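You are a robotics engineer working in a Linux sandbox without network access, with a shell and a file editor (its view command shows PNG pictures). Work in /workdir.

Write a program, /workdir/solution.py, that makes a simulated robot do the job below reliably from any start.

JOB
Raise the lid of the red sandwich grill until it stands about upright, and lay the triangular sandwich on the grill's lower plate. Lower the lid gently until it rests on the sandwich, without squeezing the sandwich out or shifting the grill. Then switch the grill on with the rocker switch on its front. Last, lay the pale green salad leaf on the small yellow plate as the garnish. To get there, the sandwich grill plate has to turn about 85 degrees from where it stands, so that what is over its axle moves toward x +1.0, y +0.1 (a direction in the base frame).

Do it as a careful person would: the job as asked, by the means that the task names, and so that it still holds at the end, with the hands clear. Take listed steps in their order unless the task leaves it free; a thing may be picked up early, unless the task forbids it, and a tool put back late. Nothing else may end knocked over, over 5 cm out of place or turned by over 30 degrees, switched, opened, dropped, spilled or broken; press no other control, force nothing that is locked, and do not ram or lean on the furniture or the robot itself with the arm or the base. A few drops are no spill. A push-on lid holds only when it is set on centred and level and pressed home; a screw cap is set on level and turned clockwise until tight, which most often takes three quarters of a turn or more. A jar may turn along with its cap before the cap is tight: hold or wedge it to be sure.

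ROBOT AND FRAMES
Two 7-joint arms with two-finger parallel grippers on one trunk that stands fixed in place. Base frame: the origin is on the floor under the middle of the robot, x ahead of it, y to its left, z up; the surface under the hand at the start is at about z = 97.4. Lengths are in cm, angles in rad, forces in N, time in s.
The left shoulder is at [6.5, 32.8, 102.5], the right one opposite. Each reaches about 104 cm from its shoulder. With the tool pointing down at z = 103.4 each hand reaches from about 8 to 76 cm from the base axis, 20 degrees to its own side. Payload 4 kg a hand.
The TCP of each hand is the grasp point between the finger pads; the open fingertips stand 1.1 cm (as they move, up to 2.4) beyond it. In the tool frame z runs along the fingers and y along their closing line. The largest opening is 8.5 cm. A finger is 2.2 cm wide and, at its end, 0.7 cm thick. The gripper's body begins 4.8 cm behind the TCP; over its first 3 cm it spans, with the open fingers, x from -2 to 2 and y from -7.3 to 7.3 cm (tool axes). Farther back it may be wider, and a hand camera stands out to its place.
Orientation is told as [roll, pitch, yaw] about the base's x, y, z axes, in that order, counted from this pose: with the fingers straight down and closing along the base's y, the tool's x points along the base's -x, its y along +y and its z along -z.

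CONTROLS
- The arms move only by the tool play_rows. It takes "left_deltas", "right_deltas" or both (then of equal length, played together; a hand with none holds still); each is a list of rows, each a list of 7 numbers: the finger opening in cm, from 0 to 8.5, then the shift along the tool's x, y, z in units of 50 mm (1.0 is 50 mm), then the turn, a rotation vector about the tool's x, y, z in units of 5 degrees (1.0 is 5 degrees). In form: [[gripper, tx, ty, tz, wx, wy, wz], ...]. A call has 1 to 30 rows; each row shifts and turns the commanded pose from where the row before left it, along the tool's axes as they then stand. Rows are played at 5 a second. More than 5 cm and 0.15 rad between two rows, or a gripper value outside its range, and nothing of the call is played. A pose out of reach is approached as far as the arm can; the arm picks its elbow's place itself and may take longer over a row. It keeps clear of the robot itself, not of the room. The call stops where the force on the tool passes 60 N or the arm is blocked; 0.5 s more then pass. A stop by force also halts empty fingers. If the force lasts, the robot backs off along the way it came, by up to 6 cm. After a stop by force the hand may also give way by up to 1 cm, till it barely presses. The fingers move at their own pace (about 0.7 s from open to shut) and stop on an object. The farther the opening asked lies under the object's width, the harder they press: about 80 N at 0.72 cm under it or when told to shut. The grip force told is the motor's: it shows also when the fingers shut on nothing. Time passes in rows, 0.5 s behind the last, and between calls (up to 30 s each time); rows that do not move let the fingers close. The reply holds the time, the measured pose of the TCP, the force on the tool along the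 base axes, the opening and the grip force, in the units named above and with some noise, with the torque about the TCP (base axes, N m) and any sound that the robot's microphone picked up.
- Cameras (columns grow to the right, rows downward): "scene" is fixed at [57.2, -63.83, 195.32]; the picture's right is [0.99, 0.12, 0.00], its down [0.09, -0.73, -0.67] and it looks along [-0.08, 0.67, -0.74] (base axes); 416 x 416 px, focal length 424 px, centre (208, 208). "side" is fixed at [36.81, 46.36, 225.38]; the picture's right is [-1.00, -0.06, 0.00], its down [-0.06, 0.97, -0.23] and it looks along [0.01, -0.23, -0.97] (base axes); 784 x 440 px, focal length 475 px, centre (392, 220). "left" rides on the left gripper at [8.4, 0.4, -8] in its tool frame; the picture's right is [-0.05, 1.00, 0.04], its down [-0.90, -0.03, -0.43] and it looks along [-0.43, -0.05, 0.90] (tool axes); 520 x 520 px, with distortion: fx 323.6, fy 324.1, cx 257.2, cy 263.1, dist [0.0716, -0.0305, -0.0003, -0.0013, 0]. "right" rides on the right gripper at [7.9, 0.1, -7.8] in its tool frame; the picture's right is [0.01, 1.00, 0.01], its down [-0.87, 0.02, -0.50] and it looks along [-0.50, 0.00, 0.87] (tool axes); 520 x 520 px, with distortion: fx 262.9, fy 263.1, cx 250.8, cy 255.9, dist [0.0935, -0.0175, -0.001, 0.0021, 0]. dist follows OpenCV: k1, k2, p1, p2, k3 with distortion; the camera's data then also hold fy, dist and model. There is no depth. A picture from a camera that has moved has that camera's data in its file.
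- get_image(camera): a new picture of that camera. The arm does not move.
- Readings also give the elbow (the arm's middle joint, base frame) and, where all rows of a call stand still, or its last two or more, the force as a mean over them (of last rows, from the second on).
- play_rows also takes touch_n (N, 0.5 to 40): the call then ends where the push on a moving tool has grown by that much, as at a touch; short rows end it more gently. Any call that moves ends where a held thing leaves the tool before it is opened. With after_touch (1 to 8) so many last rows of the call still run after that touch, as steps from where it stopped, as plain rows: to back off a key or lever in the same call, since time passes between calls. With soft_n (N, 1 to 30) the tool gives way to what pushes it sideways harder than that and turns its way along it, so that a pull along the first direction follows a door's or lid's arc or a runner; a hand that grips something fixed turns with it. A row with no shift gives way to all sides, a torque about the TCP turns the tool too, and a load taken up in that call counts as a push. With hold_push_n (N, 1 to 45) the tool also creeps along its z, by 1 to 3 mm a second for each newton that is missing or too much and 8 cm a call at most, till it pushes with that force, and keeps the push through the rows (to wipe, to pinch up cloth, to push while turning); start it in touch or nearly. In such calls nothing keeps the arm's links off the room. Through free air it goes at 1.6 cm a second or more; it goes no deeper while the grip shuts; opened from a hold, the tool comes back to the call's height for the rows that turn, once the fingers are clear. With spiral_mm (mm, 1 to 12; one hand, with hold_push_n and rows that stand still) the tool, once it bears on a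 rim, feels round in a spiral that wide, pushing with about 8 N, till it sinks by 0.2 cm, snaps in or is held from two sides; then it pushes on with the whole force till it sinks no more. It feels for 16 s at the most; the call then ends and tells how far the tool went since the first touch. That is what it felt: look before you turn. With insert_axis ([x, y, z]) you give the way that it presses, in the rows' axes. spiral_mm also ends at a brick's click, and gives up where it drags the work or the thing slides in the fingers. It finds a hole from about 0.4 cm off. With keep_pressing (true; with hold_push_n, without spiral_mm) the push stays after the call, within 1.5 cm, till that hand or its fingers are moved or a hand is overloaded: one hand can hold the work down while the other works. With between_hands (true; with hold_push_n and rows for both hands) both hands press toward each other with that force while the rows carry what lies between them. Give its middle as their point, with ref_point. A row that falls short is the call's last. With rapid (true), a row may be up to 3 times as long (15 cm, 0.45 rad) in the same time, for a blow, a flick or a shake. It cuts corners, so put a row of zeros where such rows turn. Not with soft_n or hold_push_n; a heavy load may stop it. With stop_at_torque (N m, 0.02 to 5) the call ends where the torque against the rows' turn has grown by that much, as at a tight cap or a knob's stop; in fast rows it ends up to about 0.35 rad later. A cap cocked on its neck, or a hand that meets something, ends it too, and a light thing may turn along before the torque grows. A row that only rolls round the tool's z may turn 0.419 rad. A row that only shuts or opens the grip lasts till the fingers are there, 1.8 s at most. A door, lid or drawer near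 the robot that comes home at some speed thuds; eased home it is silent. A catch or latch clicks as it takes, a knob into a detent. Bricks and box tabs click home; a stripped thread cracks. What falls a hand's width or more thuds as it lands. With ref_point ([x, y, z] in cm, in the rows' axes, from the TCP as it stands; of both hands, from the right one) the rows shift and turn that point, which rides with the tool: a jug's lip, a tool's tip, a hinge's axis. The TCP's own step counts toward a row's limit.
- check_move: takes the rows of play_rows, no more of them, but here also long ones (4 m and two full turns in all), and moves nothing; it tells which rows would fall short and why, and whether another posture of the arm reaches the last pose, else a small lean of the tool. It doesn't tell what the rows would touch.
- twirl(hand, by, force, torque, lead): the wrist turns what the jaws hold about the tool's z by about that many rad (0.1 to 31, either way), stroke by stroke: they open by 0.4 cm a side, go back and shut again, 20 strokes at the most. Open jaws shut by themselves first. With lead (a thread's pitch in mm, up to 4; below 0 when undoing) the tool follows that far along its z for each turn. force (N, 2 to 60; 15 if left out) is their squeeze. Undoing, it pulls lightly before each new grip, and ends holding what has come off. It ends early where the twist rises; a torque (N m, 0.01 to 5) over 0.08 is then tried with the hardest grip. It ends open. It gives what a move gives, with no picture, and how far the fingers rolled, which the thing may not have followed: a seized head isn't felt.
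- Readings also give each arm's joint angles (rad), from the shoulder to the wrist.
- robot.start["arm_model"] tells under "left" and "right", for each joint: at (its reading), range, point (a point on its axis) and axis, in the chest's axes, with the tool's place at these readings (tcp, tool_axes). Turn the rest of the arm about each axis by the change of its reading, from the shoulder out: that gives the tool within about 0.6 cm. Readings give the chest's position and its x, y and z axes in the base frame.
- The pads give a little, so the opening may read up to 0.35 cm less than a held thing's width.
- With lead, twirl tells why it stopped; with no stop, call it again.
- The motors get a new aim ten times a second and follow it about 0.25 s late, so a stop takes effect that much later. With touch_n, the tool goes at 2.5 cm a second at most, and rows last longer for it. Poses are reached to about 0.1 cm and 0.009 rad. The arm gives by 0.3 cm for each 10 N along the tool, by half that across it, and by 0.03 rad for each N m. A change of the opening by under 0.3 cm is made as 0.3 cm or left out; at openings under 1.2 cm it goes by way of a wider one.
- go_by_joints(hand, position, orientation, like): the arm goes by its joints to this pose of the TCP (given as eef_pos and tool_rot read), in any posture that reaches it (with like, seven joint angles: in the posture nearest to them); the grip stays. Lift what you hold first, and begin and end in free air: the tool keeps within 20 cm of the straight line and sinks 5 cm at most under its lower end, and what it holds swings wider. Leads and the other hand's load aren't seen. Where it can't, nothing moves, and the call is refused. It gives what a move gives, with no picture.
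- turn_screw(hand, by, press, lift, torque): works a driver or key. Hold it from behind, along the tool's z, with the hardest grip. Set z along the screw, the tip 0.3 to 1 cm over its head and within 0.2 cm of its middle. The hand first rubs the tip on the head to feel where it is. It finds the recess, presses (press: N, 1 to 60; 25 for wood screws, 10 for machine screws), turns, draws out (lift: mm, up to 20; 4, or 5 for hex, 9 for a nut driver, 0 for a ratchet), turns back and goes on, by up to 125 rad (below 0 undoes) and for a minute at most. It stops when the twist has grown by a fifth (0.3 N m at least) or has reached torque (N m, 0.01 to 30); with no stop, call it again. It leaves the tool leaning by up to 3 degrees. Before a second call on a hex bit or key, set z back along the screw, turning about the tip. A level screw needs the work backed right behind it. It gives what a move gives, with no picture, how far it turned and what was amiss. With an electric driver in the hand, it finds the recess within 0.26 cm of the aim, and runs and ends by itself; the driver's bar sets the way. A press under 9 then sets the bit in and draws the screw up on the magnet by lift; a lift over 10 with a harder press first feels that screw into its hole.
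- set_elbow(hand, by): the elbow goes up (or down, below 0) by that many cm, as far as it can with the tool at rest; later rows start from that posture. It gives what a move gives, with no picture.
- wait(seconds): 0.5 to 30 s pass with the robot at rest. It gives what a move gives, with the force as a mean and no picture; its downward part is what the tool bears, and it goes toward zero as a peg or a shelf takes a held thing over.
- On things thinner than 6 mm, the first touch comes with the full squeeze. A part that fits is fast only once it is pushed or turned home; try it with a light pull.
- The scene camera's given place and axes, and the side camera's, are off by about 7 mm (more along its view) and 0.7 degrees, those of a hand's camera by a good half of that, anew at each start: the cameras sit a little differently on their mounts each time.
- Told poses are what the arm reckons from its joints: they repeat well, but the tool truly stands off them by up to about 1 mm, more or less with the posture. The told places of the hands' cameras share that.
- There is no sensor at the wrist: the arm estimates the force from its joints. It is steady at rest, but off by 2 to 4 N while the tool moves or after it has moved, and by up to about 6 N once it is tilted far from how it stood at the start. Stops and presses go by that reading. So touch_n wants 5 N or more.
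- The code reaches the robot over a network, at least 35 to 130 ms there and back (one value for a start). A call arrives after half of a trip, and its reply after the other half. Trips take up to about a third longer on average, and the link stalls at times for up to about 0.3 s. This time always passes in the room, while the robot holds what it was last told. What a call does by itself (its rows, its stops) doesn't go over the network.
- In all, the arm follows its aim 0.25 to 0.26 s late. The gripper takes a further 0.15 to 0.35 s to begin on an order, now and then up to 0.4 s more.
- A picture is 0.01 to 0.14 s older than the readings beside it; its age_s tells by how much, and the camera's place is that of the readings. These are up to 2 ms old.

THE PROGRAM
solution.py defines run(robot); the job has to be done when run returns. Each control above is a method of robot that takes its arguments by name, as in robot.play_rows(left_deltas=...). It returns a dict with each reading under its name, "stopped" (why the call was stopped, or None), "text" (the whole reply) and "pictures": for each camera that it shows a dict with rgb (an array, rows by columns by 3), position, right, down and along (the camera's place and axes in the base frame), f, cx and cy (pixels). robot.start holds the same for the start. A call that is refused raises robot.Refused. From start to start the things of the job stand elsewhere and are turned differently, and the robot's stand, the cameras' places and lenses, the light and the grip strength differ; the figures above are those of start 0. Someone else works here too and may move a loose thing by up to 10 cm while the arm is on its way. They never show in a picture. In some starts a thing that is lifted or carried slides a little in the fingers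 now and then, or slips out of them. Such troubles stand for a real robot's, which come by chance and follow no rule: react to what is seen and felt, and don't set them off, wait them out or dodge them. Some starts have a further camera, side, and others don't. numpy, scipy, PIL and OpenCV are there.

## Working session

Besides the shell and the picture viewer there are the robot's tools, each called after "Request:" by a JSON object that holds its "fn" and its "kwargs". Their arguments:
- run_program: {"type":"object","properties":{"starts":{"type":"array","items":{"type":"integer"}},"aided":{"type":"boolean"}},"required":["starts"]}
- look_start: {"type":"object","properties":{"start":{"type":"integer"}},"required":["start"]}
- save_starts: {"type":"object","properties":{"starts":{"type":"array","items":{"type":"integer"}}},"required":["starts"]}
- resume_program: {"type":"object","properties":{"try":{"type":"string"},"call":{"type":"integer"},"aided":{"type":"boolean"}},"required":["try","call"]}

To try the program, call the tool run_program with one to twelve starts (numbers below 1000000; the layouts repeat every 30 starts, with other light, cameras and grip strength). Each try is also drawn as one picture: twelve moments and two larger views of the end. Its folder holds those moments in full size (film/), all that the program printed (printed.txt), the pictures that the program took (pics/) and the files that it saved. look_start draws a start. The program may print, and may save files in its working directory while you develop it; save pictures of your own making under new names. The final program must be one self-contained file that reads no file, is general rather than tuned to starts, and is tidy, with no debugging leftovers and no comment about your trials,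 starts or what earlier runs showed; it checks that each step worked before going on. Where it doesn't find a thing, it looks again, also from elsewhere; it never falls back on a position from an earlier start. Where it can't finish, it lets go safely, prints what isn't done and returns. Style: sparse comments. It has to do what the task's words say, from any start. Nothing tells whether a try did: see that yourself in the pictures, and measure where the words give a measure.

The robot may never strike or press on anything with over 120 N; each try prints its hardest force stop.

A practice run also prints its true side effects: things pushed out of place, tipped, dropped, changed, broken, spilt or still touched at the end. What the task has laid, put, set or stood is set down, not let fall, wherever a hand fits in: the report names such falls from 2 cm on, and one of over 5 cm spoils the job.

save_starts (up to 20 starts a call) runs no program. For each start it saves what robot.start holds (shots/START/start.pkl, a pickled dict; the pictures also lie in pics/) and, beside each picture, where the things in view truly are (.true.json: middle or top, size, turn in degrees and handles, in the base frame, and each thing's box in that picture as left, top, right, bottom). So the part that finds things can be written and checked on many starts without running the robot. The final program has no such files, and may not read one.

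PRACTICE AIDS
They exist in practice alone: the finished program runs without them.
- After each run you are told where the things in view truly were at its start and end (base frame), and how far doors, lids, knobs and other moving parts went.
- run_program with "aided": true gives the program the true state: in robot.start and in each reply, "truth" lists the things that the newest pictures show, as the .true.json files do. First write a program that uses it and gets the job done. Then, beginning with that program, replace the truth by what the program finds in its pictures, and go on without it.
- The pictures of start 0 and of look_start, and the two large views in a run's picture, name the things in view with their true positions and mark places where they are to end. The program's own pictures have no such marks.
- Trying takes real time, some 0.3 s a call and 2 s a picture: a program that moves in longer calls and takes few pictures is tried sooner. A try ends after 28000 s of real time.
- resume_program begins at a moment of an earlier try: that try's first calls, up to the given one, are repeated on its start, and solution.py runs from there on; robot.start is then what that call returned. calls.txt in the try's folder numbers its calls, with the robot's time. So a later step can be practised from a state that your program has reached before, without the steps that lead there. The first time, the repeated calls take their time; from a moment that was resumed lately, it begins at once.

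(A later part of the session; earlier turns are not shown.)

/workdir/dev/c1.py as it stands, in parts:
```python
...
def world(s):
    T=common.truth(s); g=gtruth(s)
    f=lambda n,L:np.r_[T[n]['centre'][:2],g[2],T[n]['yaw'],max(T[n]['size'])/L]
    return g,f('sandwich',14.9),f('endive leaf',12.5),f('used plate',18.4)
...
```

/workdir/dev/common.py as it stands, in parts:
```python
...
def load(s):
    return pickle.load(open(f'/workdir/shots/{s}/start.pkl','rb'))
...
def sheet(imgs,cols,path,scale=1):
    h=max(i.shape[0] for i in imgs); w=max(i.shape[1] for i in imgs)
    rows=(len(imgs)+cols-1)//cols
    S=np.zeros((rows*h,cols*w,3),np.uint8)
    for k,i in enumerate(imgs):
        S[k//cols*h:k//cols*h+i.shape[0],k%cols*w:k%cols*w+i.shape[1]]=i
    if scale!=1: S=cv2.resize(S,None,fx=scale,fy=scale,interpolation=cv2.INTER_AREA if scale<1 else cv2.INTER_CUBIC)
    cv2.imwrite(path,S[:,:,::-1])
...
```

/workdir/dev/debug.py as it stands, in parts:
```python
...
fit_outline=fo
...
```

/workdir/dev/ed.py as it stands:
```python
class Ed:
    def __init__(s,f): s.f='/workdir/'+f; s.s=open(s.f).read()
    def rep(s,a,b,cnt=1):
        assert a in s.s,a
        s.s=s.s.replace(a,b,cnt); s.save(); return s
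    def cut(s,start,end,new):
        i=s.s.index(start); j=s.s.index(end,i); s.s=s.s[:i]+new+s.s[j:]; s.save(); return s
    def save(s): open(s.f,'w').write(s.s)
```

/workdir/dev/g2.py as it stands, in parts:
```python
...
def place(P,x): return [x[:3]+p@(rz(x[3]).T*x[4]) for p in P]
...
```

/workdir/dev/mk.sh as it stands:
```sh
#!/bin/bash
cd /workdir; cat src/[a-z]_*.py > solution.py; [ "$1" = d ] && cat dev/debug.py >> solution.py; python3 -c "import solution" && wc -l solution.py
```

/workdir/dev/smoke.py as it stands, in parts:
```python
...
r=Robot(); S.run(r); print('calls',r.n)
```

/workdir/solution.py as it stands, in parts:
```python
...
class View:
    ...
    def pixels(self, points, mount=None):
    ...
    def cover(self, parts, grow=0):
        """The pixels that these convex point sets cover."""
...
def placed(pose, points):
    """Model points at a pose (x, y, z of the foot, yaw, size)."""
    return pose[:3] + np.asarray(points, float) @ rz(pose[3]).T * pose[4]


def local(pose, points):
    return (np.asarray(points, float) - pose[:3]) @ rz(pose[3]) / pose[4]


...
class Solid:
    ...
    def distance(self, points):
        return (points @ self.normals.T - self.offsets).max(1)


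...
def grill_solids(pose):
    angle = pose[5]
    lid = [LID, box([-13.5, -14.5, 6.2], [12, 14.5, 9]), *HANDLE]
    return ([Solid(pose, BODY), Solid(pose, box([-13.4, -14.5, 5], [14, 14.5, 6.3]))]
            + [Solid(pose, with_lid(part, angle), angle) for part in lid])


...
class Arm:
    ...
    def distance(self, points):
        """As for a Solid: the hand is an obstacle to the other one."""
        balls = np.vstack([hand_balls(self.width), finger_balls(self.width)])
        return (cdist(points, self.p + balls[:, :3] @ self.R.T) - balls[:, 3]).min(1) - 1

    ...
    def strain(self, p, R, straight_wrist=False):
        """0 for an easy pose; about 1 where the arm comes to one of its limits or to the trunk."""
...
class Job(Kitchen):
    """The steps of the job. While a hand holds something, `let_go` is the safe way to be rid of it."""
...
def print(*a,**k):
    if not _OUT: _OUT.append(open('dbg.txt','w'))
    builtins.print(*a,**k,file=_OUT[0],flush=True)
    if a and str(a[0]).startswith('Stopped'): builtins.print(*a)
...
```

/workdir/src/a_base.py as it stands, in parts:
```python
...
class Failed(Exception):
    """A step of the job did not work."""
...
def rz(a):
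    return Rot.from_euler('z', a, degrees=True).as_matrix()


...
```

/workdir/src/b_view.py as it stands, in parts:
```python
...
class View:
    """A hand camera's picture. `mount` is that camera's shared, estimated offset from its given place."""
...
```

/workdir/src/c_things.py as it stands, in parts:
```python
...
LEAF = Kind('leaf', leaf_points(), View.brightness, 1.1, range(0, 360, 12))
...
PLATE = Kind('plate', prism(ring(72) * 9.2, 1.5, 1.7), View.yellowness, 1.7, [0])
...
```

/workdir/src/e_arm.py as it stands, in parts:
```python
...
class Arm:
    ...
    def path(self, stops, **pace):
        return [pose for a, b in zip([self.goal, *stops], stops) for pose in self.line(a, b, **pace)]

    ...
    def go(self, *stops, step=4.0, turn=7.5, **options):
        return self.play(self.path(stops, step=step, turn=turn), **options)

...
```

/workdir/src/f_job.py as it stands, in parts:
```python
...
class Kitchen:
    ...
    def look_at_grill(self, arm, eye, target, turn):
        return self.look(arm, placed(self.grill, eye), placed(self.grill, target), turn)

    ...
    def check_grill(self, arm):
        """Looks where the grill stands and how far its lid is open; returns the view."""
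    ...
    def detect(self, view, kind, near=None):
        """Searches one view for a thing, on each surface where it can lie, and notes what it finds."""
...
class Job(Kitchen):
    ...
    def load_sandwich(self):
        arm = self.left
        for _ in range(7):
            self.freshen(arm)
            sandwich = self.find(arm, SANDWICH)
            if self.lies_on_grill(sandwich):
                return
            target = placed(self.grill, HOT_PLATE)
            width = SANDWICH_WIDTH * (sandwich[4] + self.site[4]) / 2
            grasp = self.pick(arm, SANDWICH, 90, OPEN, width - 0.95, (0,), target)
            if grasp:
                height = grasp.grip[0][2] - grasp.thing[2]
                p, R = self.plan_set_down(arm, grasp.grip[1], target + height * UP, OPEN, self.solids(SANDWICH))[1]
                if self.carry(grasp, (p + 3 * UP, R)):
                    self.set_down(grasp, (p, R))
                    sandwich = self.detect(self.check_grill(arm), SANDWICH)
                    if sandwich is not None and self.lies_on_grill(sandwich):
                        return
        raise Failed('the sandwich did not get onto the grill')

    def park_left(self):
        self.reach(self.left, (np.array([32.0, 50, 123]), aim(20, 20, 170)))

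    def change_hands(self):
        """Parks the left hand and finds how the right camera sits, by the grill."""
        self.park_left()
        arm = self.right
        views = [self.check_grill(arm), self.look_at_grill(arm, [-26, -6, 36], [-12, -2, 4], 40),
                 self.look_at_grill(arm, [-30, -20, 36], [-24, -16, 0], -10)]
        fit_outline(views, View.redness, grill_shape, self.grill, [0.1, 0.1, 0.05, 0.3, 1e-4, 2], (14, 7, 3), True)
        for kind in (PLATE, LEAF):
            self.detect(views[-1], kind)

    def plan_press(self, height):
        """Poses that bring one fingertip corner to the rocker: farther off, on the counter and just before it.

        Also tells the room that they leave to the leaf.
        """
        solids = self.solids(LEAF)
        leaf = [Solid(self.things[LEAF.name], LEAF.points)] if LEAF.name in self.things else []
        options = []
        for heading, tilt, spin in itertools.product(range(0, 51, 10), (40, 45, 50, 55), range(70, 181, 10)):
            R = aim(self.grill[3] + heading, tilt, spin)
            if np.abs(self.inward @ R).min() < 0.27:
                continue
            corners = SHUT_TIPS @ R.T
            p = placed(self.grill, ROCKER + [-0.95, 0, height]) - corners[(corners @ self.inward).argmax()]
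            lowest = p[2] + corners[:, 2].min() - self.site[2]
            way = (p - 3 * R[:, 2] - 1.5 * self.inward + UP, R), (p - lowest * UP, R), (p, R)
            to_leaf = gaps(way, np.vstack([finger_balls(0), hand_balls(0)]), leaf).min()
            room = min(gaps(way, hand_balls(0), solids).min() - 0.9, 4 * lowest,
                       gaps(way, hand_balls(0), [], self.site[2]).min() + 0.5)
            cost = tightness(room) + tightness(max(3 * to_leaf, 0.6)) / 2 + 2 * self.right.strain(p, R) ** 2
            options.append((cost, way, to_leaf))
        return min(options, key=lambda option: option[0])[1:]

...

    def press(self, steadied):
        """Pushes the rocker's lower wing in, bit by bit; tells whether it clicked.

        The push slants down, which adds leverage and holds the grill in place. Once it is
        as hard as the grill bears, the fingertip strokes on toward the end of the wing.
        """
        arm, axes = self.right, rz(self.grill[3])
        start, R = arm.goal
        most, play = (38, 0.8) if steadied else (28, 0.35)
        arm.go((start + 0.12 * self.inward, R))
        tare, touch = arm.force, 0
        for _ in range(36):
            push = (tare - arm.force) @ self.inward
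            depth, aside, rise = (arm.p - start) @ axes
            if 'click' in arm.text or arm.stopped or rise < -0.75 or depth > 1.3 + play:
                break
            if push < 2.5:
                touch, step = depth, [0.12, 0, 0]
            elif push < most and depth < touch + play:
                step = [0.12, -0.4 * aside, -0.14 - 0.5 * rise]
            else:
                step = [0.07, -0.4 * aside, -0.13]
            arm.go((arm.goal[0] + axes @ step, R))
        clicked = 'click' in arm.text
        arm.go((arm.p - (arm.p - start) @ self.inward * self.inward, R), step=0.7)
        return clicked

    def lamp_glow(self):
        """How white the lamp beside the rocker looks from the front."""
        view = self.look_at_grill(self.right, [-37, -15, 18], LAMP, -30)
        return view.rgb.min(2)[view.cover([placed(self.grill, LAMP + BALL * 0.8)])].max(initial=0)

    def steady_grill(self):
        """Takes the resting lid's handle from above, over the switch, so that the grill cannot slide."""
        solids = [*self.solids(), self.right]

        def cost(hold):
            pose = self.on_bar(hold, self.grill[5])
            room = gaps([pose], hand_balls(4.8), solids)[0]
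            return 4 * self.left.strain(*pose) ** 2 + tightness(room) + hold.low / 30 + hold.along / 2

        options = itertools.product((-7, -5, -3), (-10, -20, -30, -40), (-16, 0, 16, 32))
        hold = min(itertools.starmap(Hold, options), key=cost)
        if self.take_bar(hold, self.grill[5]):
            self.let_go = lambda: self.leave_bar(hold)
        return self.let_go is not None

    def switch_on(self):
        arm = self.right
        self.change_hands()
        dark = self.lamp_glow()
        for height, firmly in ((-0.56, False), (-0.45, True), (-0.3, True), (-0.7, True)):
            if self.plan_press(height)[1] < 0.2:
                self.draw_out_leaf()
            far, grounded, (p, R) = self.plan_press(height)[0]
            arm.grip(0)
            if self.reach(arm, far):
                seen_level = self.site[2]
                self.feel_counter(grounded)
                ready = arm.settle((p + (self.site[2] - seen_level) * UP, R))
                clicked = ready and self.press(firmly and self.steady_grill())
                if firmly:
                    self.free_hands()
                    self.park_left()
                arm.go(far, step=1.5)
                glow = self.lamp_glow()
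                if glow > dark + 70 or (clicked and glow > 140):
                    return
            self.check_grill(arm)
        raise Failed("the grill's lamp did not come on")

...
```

```bash
cd /workdir; python3 - <<'E'
import sys; sys.path.insert(0,'dev')
from ed import Ed
e=Ed('src/f_job.py')
e.cut('    def press(self, steadied):','    def lamp_glow','''    def press(self, firmly):
        """Pushes the rocker's lower wing in, bit by bit; tells whether it clicked.

        The push slants down as far as the fingertip holds, which adds leverage and keeps the
        grill in place. At its hardest, a firm push strokes on to the end of the wing.
        """
        arm, axes = self.right, rz(self.grill[3])
        start, R = arm.goal
        most, play, strokes = (34, 0.9, 7) if firmly else (22, 0.3, 0)
        arm.go((start + 0.12 * self.inward, R))
        tare, touch, peak = arm.force, 0, 0
        for _ in range(40):
            push, _, lift = (tare - arm.force) @ axes
            depth, aside, rise = (arm.p - start) @ axes
            peak = max(peak, push)
            if 'click' in arm.text or arm.stopped or push < 0.8 * peak - 2.5 or rise < -0.75 or touch > 1.3:
                break
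            if push < 2.5:
                touch, step = depth, [0.12, 0, 0]
            elif peak < most and depth < touch + play:
                slant = 0.65 + 1.4 * rise
                step = [0.12, -0.4 * aside, np.clip(-(lift + slant * (push + 2)) / 20, -0.14, 0)]
            elif strokes:
                strokes, step = strokes - 1, [0.06, -0.4 * aside, -0.14]
            else:
                break
            arm.go((arm.goal[0] + axes @ step, R))
        clicked = 'click' in arm.text
        arm.go((arm.p - (arm.p - start) @ self.inward * self.inward, R), step=0.7)
        return clicked

''')
e.rep('''                clicked = ready and self.press(firmly and self.steady_grill())
''','''                if firmly:
                    self.steady_grill()
                clicked = ready and self.press(firmly)
''')
e.rep('''        return self.let_go is not None
''','')
e.rep('((-0.56, False), (-0.45, True), (-0.3, True), (-0.7, True))','((-0.56, False), (-0.42, True), (-0.25, True), (-0.6, True))')
e.cut('    def change_hands(self):','    def plan_press','''    def survey(self, sigma, calibrate=False):
        """Fits the grill to three views of the right camera; returns its pose and the view of the counter before it."""
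        arm = self.right
        views = [self.check_grill(arm), self.look_at_grill(arm, [-26, -6, 36], [-12, -2, 4], 40),
                 self.look_at_grill(arm, [-30, -20, 36], [-24, -16, 0], -10)]
        pose, match, _ = fit_outline(views, View.redness, grill_shape, self.grill, sigma, (14, 7, 3), calibrate)
        return pose if match > 0.6 else self.grill, views[-1]

    def change_hands(self):
        """Parks the left hand and finds how the right camera sits, by the grill."""
        self.park_left()
        view = self.survey([0.1, 0.1, 0.05, 0.3, 1e-4, 2], calibrate=True)[1]
        for kind in (PLATE, LEAF):
            self.detect(view, kind)

''')
e.rep('''                    return
            self.check_grill(arm)
        raise Failed("the grill's lamp''','''                    return
            self.grill = self.survey([1, 1, 0.01, 3, 1e-4, 2])[0]
        raise Failed("the grill's lamp''')
E
dev/mk.sh d; python3 dev/smoke.py; grep -n "SHORT" -B3 -A3 runs/029_start70/dbg.txt | sed -n 1,16p | cut -c1-330;  grep -n "SHORT" -B1 -A4 runs/029_start6/dbg.txt | sed -n 1,6p | cut -c1-400; echo; grep -n "plan_grip leaf" -A24 runs/029_start6/dbg.txt | grep -v " fit " | head -26 | cut -c1-220
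```

```text
1363 solution.py
Stopped: the leaf did not get onto the plate. Not done: laying the leaf on the plate.
calls 168
130-   fit spot<detect< [ 43.12   0.57  85.   210.7    0.84] k0.840 m0.99 v1.00 
131-   fit spot<detect< [ 43.11   0.58  85.   390.76   0.84] k0.842 m0.77 v1.00 
132-* detect leaf [ 43.15   0.52  85.   210.64   0.84]
133: 164 r travel<look<look_at_grill< SHORT [43.39 -2.61 98.96] e [0. 0. 0.] w8.52/0.1 F [ 0.8 -1.   0.7] q [-1.2 -0.6 -2.   2.2  1.2  0.3 -2.9] right hand out of reach, approached as far as the arm can: row 14 (row 14: the arm would meet the robot's body; short by 0.7 cm and 0.07 rad)
134- 167 r travel<unwind<look<look_at  [ 37.97 -30.1  121.85] e [-0.03 -0.1  -0.15] w8.52/0.1 F [0.3 1.3 0.7] q [-1.3  0.6 -2.4  1.6  0.8  1.7 -1.1]
135- JOINTS 173 r ease<unwind<look<look_at_g  [ 37.95 -30.   122.02] e [0. 0. 0.] w8.52/0.2 F [-0.1  0.1  0.6] q [-0.2 -0.3 -0.2  1.6 -0.   1.4 -0.2]
136: 180 r travel<look<look_at_grill< SHORT [43.7  -2.47 96.35] e [0. 0. 0.] w8.52/0.1 F [ 1.2 -1.   1.8] q [-1.5 -2.1 -0.5  2.2 -1.6  1.6 -0.9] right hand out of reach, approached as far as the arm can: row 14 (row 14: the arm would meet the robot's body; short by 0.9 cm and 0.017 rad)
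137-  VIEW 15 look<look_at_grill<lamp_gl
138-* lamp_glow 46.0
139-* plan_press (array([54.37, -3.5 , 88.33]), 'tilt50 head51 tw191', np.float64(3.9))
--
141- 182 r grip<switch_on<_run_code<_  [43.68 -2.46 96.37] e [-0.02  0.01  0.02] w0.0/50.6 F [ 1.4 -0.8  1.5] q [-1.5 -2.1 -0.5  2.2 -1.6  1.6 -0.8]
142- 186 r travel<switch_on<_run_code  [51.39 -5.3  91.25] e [-0.03  0.01 -0.01] w0.0/50.7 F [-0.2  0.9  0.6] q [-2.  -1.5 -1.3  2.2 -2.2  2.1  1.1]
143- 187 r feel_counter<switch_on<_ru  [54.4  -3.42 88.19] e [0.03 0.08 0.03] w0.0/50.8 F [-0.3  0.8  0.1] q [-2.  -1.4 -1.5  2.1 -2.2  1.8  1.1]
144: 191 r feel_counter<switch_on<_ru SHORT [54.35 -3.5  87.33] e [0. 0. 0.] w0.0/50.6 F [-0.5  1.8  2. ] q [-2.  -1.3 -1.6  2.1 -2.2  1.7  1.2] stopped in row 16 (right hand): the force on the tool changed by as much as was asked; the commanded pose now lies on the row's line, as far along as the tool got
145- 192 r switch_on<_run_code<_run_m  [54.46 -3.5  88.34] e [ 0.09 -0.    0.04] w0.0/51.2 F [0.3 1.1 1.1] q [-2.  -1.3 -1.5  2.1 -2.2  1.7  1.2]
134- 176 r grip<switch_on<_run_code<_  [43.8  -0.95 98.11] e [ 0.09 -0.1  -0.05] w0.0/62.5 F [-0.8  1.6 -0.7] q [-1.8 -0.5 -1.9  2.4 -2.1  1.   3. ]
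135: 180 r travel<switch_on<_run_code SHORT [44.16  1.56 91.72] e [0. 0. 0.] w0.0/62.4 F [-2.3  1.1 -0.6] q [-1.5 -0.7 -2.2  2.3 -3.1  0.5  1.5] right hand out of reach, approached as far as the arm can: row 21 (row 21: the arm would meet the robot's body; short by 0.2 cm and 0.052 rad)
136- 185 r travel<unwind<switch_on<_r  [ 38.   -29.88 121.95] e [ 0.    0.12 -0.05] w0.0/62.2 F [-0.5  2.4 -0.9] q [ 0.8 -0.3  0.4  1.6 -2.8 -1.4  2.6]
137- JOINTS 198 r ease<unwind<switch_on<_run  [ 38.02 -29.98 121.97] e [0. 0. 0.] w0.0/62.7 F [0.5 1.9 0.3] q [-0.2 -0.3 -0.2  1.6 -0.   1.4 -0.2]
138- 202 r travel<switch_on<_run_code  [44.35  1.55 91.17] e [ 0.14 -0.15 -0.05] w0.0/62.6 F [-0.9  1.8 -2.3] q [-1.5 -0.7 -2.2  2.3 -0.1 -0.5 -1.6]
139- 203 r feel_counter<switch_on<_ru  [48.06  2.49 88.77] e [ 0.05 -0.13 -0.04] w0.0/63.0 F [-2.5  2.2 -0.1] q [-1.7 -0.8 -2.3  2.3 -0.  -0.5 -1.7]

313:* plan_grip leaf (array([34.26,  7.31, 88.45]), 'tilt10 head-39 tw141', np.float64(3.9))
314- 406 r travel<pick<garnish<_run_c  [33.78  7.67 91.43] e [-0.06  0.03 -0.02] w6.11/0.0 F [ 0.9  1.3 -0.2] q [ 0.9  0.6 -0.2  1.5  0.3  1.1 -2. ]
315-  VIEW 23 pick<garnish<_run_code<_ru
321-* detect leaf [34.27  7.4  85.64 51.47  0.88]
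322- 407 r pick<garnish<_run_code<_ru  [33.83  7.7  91.44] e [-0.02 -0.03 -0.01] w6.11/0.1 F [0.  1.1 0.7] q [ 0.9  0.6 -0.2  1.5  0.3  1.1 -2. ]
323- 408 r pick<garnish<_run_code<_ru  [34.31  7.35 88.39] e [ 0.04 -0.05 -0.06] w6.11/0.0 F [ 0.1  1.2 -0.1] q [ 0.9  0.6 -0.2  1.6  0.4  1.  -2. ]
324- 410 r grip<pick<garnish<_run_cod  [34.25  7.41 88.41] e [-0.02  0.01 -0.04] w3.84/0.2 F [-0.9  1.1  1. ] q [ 0.9  0.6 -0.2  1.6  0.4  1.  -2. ]
325- 411 r pick<garnish<_run_code<_ru  [34.22  7.37 89.33] e [-0.05 -0.03 -0.02] w3.84/0.1 F [-0.4  1.  -0.9] q [ 0.9  0.6 -0.2  1.6  0.4  1.  -2. ] @lf[34.2,7.1,86.7](48.0,22)
326- 412 r grip<pick<garnish<_run_cod  [34.23  7.38 89.29] e [-0.04 -0.02 -0.06] w3.23/0.1 F [ 0.   0.9 -0.7] q [ 0.9  0.6 -0.2  1.6  0.4  1.  -2. ] @lf[34.4,7.4,86.7](49.0,19)
327- 413 r pick<garnish<_run_code<_ru  [33.84  7.73 91.5 ] e [-0.01  0.    0.05] w3.23/0.0 F [ 0.2  1.6 -0.8] q [ 0.9  0.6 -0.2  1.5  0.3  1.1 -2. ] @lf[34.4,7.2,86.3](47.0,0)
328-  VIEW 24 pick<garnish<_run_code<_ru
329-* holds True
330- 416 r travel<carry<serve<garnish  [ 39.51 -17.6   93.11] e [-0.04 -0.03 -0.08] w3.23/0.1 F [ 0.7  1.7 -0.4] q [ 0.5  0.3 -0.1  1.9  0.2  1.  -1.9] @lf[35.2,8.0,86.3](38.0,0)
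331-  VIEW 25 carry<serve<garnish<_run_c
332-* holds True
335-* detect plate [ 39.6  -17.52  85.64  -1.31   0.87]
336- 418 r set_down<serve<garnish<_ru  [ 39.51 -17.59  89.92] e [-0.04 -0.02 -0.07] w3.23/0.1 F [0.9 1.6 0.5] q [ 0.5  0.4 -0.1  2.   0.3  0.9 -2. ] @lf[35.7,8.4,86.3](32.0,0)
337- 420 r grip<open_hand<set_down<se  [ 39.54 -17.61  89.94] e [-0.01 -0.04 -0.05] w5.25/0.1 F [0.9 2.7 1.3] q [ 0.5  0.4 -0.1  2.   0.3  0.9 -1.9] @lf[36.1,8.6,86.3](28.0,0)
--
351:* plan_grip leaf (array([36.58,  8.97, 88.45]), 'tilt10 head-67 tw293', np.float64(3.9))
352- 432 r travel<pick<garnish<_run_c  [36.27  9.51 91.43] e [-0.1   0.06 -0.02] w6.11/0.1 F [0.1 1.4 0.7] q [ 0.8  0.7 -0.4  1.3  0.4  1.3  0.7]
353-  VIEW 28 pick<garnish<_run_code<_ru
358-* detect leaf [36.45  8.67 85.64 23.56  0.88]
359- 434 r pick<garnish<_run_code<_ru  [36.25  9.16 91.49] e [0.01 0.01 0.04] w6.11/0.1 F [ 0.8  1.5 -0.3] q [ 0.8  0.7 -0.4  1.3  0.4  1.3  0.7]
360- 435 r pick<garnish<_run_code<_ru  [36.42  8.67 88.38] e [-0.03  0.   -0.07] w6.11/0.0 F [1.  1.  0.3] q [ 0.8  0.7 -0.4  1.4  0.4  1.2  0.7]
361- 436 r grip<pick<garnish<_run_cod  [36.42  8.68 88.4 ] e [-0.03  0.01 -0.05] w3.84/0.3 F [1.8 0.8 0.4] q [ 0.8  0.7 -0.4  1.4  0.4  1.2  0.7]
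```

```bash
cd /workdir; cat > dev/lamp.py <<'E'
import sys,glob,pickle; sys.path[:0]=['/workdir','/workdir/dev']
import solution as S, numpy as np
from common import *
ims=[]
for d in sorted(glob.glob('/workdir/runs/02[3459]_*')):
    L=pickle.load(open(d+'/log.pkl','rb')); o=[]
    for i,e in enumerate(L):
        if e['hand']=='right' and 'check_g' in e['who'] and 'sandwich grill switch' in e['truth']:
            v=S.View(e['pic'],e['p'],e['R'],e['w'],L[-1]['mount'] if L[-1]['hand']=='right' else e['mount']); g=L[min(i+1,len(L)-1)]['grill']
            m=v.cover([S.placed(g,S.LAMP+S.BALL*0.9)]); on=e['truth']['sandwich grill switch']['now']>0
            o.append(('ON' if on else '')+'%d/%d'%(v.rgb.min(2)[m].max(),v.rgb[...,1][m].max()))
            u,w=v.pixels(S.placed(g,S.LAMP))[0].astype(int)
            if on or len(o)==1: ims.append(cv2.resize(e['pic']['rgb'][w-35:w+35,u-35:u+35],None,fx=2,fy=2))
    print(d.split('/')[-1],*o,end=' | ')
sheet(ims,8,'/workdir/pics/s.png')
E
python3 dev/lamp.py
```

```text
023_start1 41/61 149/164 | 023_start28 58/58 72/72 | 023_start29 44/59 49/64 | 023_start9 45/50 48/54 | 024_start41 41/56 | 024_start42 52/54 | 024_start43 36/40 | 024_start44 48/50 | 024_start45 57/62 | 024_start46 53/59 56/66 | 024_start47 54/60 ON238/238 ON225/227 ON240/241 ON246/246 | 024_start48 38/58 | 025_start49 46/55 | 025_start50 45/70 37/62 48/74 42/70 40/65 | 025_start51 33/58 | 025_start53 35/48 | 025_start55 30/52 28/54 28/54 28/54 25/49 | 025_start56 50/55 | 025_start57 50/55 | 025_start67 49/49 73/73 | 029_start55 30/50 28/46 | 029_start6 104/114 64/75 30/47 | 029_start61 24/39 | 029_start68 43/56 | 029_start70 55/59 | 029_start84 42/55 | 
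```

View /workdir/pics/s.png

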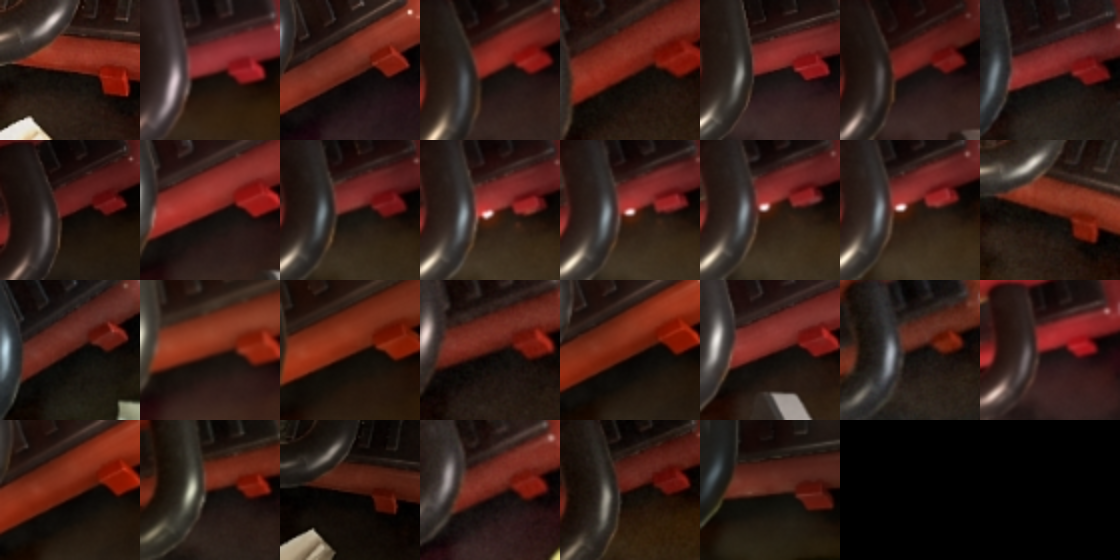

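```bash
cd /workdir; sed -n 1,30p dev/c1.py; sed -i 's/\[-37, -15, 18\], LAMP, -30/[-32, -22, 27], LAMP, -30/' src/f_job.py; dev/mk.sh
```

```text
from ds import *
def world(s):
    T=common.truth(s); g=gtruth(s)
    f=lambda n,L:np.r_[T[n]['centre'][:2],g[2],T[n]['yaw'],max(T[n]['size'])/L]
    return g,f('sandwich',14.9),f('endive leaf',12.5),f('used plate',18.4)
if __name__=='__main__':
  g,sw,lf,pl=world(10); G=np.r_[g,12]
  so=[Solid(g,b) for b in NEIGHBOURS]+grill_solids(G)
  tipc=box([-1.1,-.7,2.4],[1.1,.7,2.4])
  for spin in (0,45,90,135,180,225,270,315):
    print('spin',spin)
    for head in (0,15,30,45,60):
      out=[]
      for tilt in (30,35,40,45,50,55,60):
        R=aim(g[3]+head,tilt,spin); c=tipc@R.T; lead=c[(c@rz(g[3])[:,0]).argmax()]
        p=placed(g,ROCKER+[-.2,0,-.8])-lead
        out.append(clearance([(p,R)],0,so,g[2]+1,False))
      print('  ',head,np.array(out))
1290 solution.py
```

```bash
cd /workdir; cat dev/smoke.py; cat > dev/c7.py <<'E'
from c1 import *
import solution as S
class Rb: start=common.load(0)
J=S.Job(Rb); arm=J.right; got=[]
J.reach=lambda a,pose:got.append(pose); arm.view=lambda:None
for eye in ([-37,-15,18],[-32,-22,27],[-29,-21,26]):
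  o=[]
  for s in range(30):
    g,sw,lf,pl=world(s); J.grill=J.site=np.r_[g,12]; J.things={'leaf':lf,'plate':pl}; r=[]
    for w in (8.5,0):
        arm.opening=w; J.look_at_grill(arm,eye,S.LAMP,-30); p,R=got[-1]; e=S.local(g,p+R@arm.eye)
        line=S.placed(g,S.LAMP+np.linspace(0.15,1,40)[:,None]*(e-S.LAMP)); c=min(x.distance(line).min() for x in S.grill_solids(J.grill)[4:])
        r.append((arm.strain(p,R),c,*e))
    o.append(r)
  o=np.array(o); print(eye,'strain',o[...,0].max().round(2),'clear',o[...,1].min().round(1),'differs',(np.abs(o[:,0,2:]-o[:,1,2:]).max(1)>1).sum(),np.unique(o[...,2:].round(-0).reshape(-1,3),axis=0).tolist())
E
cd dev; python3 c7.py
```

```text
"""Runs solution.py against an ideal arm, with perception stubbed by a logged run."""
import sys,pickle,os,numpy as np
sys.path.insert(0,'/workdir'); os.chdir('/tmp')
import solution as S
from scipy.spatial.transform import Rotation as Rot
L=pickle.load(open('/workdir/runs/011_start24/log.pkl','rb'))
class Robot:
    class Refused(Exception): pass
    def __init__(s):
        s.start=pickle.load(open('/workdir/shots/24/start.pkl','rb')); s.r=dict(s.start); s.n=0
    def play_rows(s,**k):
        s.n+=1; s.r['text']='heard: click' if s.n%5==0 else ''; s.r['truth']=list(L[8]['truth'].values())
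        for h in('left','right'):
            for row in k.get(h+'_deltas',[]):
                assert len(k[h+'_deltas'])<=30 and np.linalg.norm(row[1:4])<=1 and np.linalg.norm(row[4:])*5<=8.59 and 0<=row[0]<=8.5,row
                R=Rot.from_euler('xyz',s.r[h+'_tool_rot']).as_matrix()@S.DOWN
                s.r[h+'_eef_pos']=s.r[h+'_eef_pos']+R@row[1:4]*5; s.r[h+'_width']=row[0]; s.r[h+'_gripper_force']=12 if row[0]<7.2 else 0
                s.r[h+'_tool_rot']=Rot.from_matrix(R@Rot.from_rotvec(np.array(row[4:])*5,degrees=True).as_matrix()@S.DOWN).as_euler('xyz')
        return s.r
    def wait(s,seconds): return s.r
    def go_by_joints(s,hand,position,orientation,like): s.r[hand+'_eef_pos']=np.array(position); s.r[hand+'_tool_rot']=orientation; return s.r
    def get_image(s,camera): return {'pictures':s.start['pictures']}
def find_grill(s): s.grill=s.site=L[6]['site']
def detect(s,view,kind,near=None):
    if not hasattr(s,'once'+kind.name): setattr(s,'once'+kind.name,1); T=dict(s.things); real(s,view,kind,near); s.things=T
    return s.things.setdefault(kind.name,L[7 if kind is S.SANDWICH else 17]['things'][kind.name])
real=S.Job.detect
S.Job.find_grill=find_grill; S.Job.refit_grill=lambda *a,**k:True; S.Job.detect=detect; S.Job.lamp_glow=lambda s:200
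r=Robot(); S.run(r); print('calls',r.n)
[-37, -15, 18] strain 1.25 clear 1.5 differs 2 [[-45.0, -15.0, 18.0], [-37.0, -15.0, 18.0], [-31.0, -15.0, 18.0], [-31.0, -15.0, 25.0], [-27.0, -15.0, 24.0], [-26.0, -15.0, 25.0]]
[-32, -22, 27] strain 0.26 clear 1.4 differs 0 [[-27.0, -22.0, 27.0], [-27.0, -22.0, 33.0], [-22.0, -22.0, 33.0], [-21.0, -22.0, 34.0]]
[-29, -21, 26] strain 0.32 clear 1.2 differs 3 [[-29.0, -21.0, 32.0], [-24.0, -21.0, 32.0], [-24.0, -21.0, 33.0], [-23.0, -21.0, 33.0], [-18.0, -21.0, 33.0]]
```

```bash
cd /workdir; dev/mk.sh d; python3 dev/smoke.py
```

```text
1363 solution.py
Stopped: the leaf did not get onto the plate. Not done: laying the leaf on the plate.
calls 168
```

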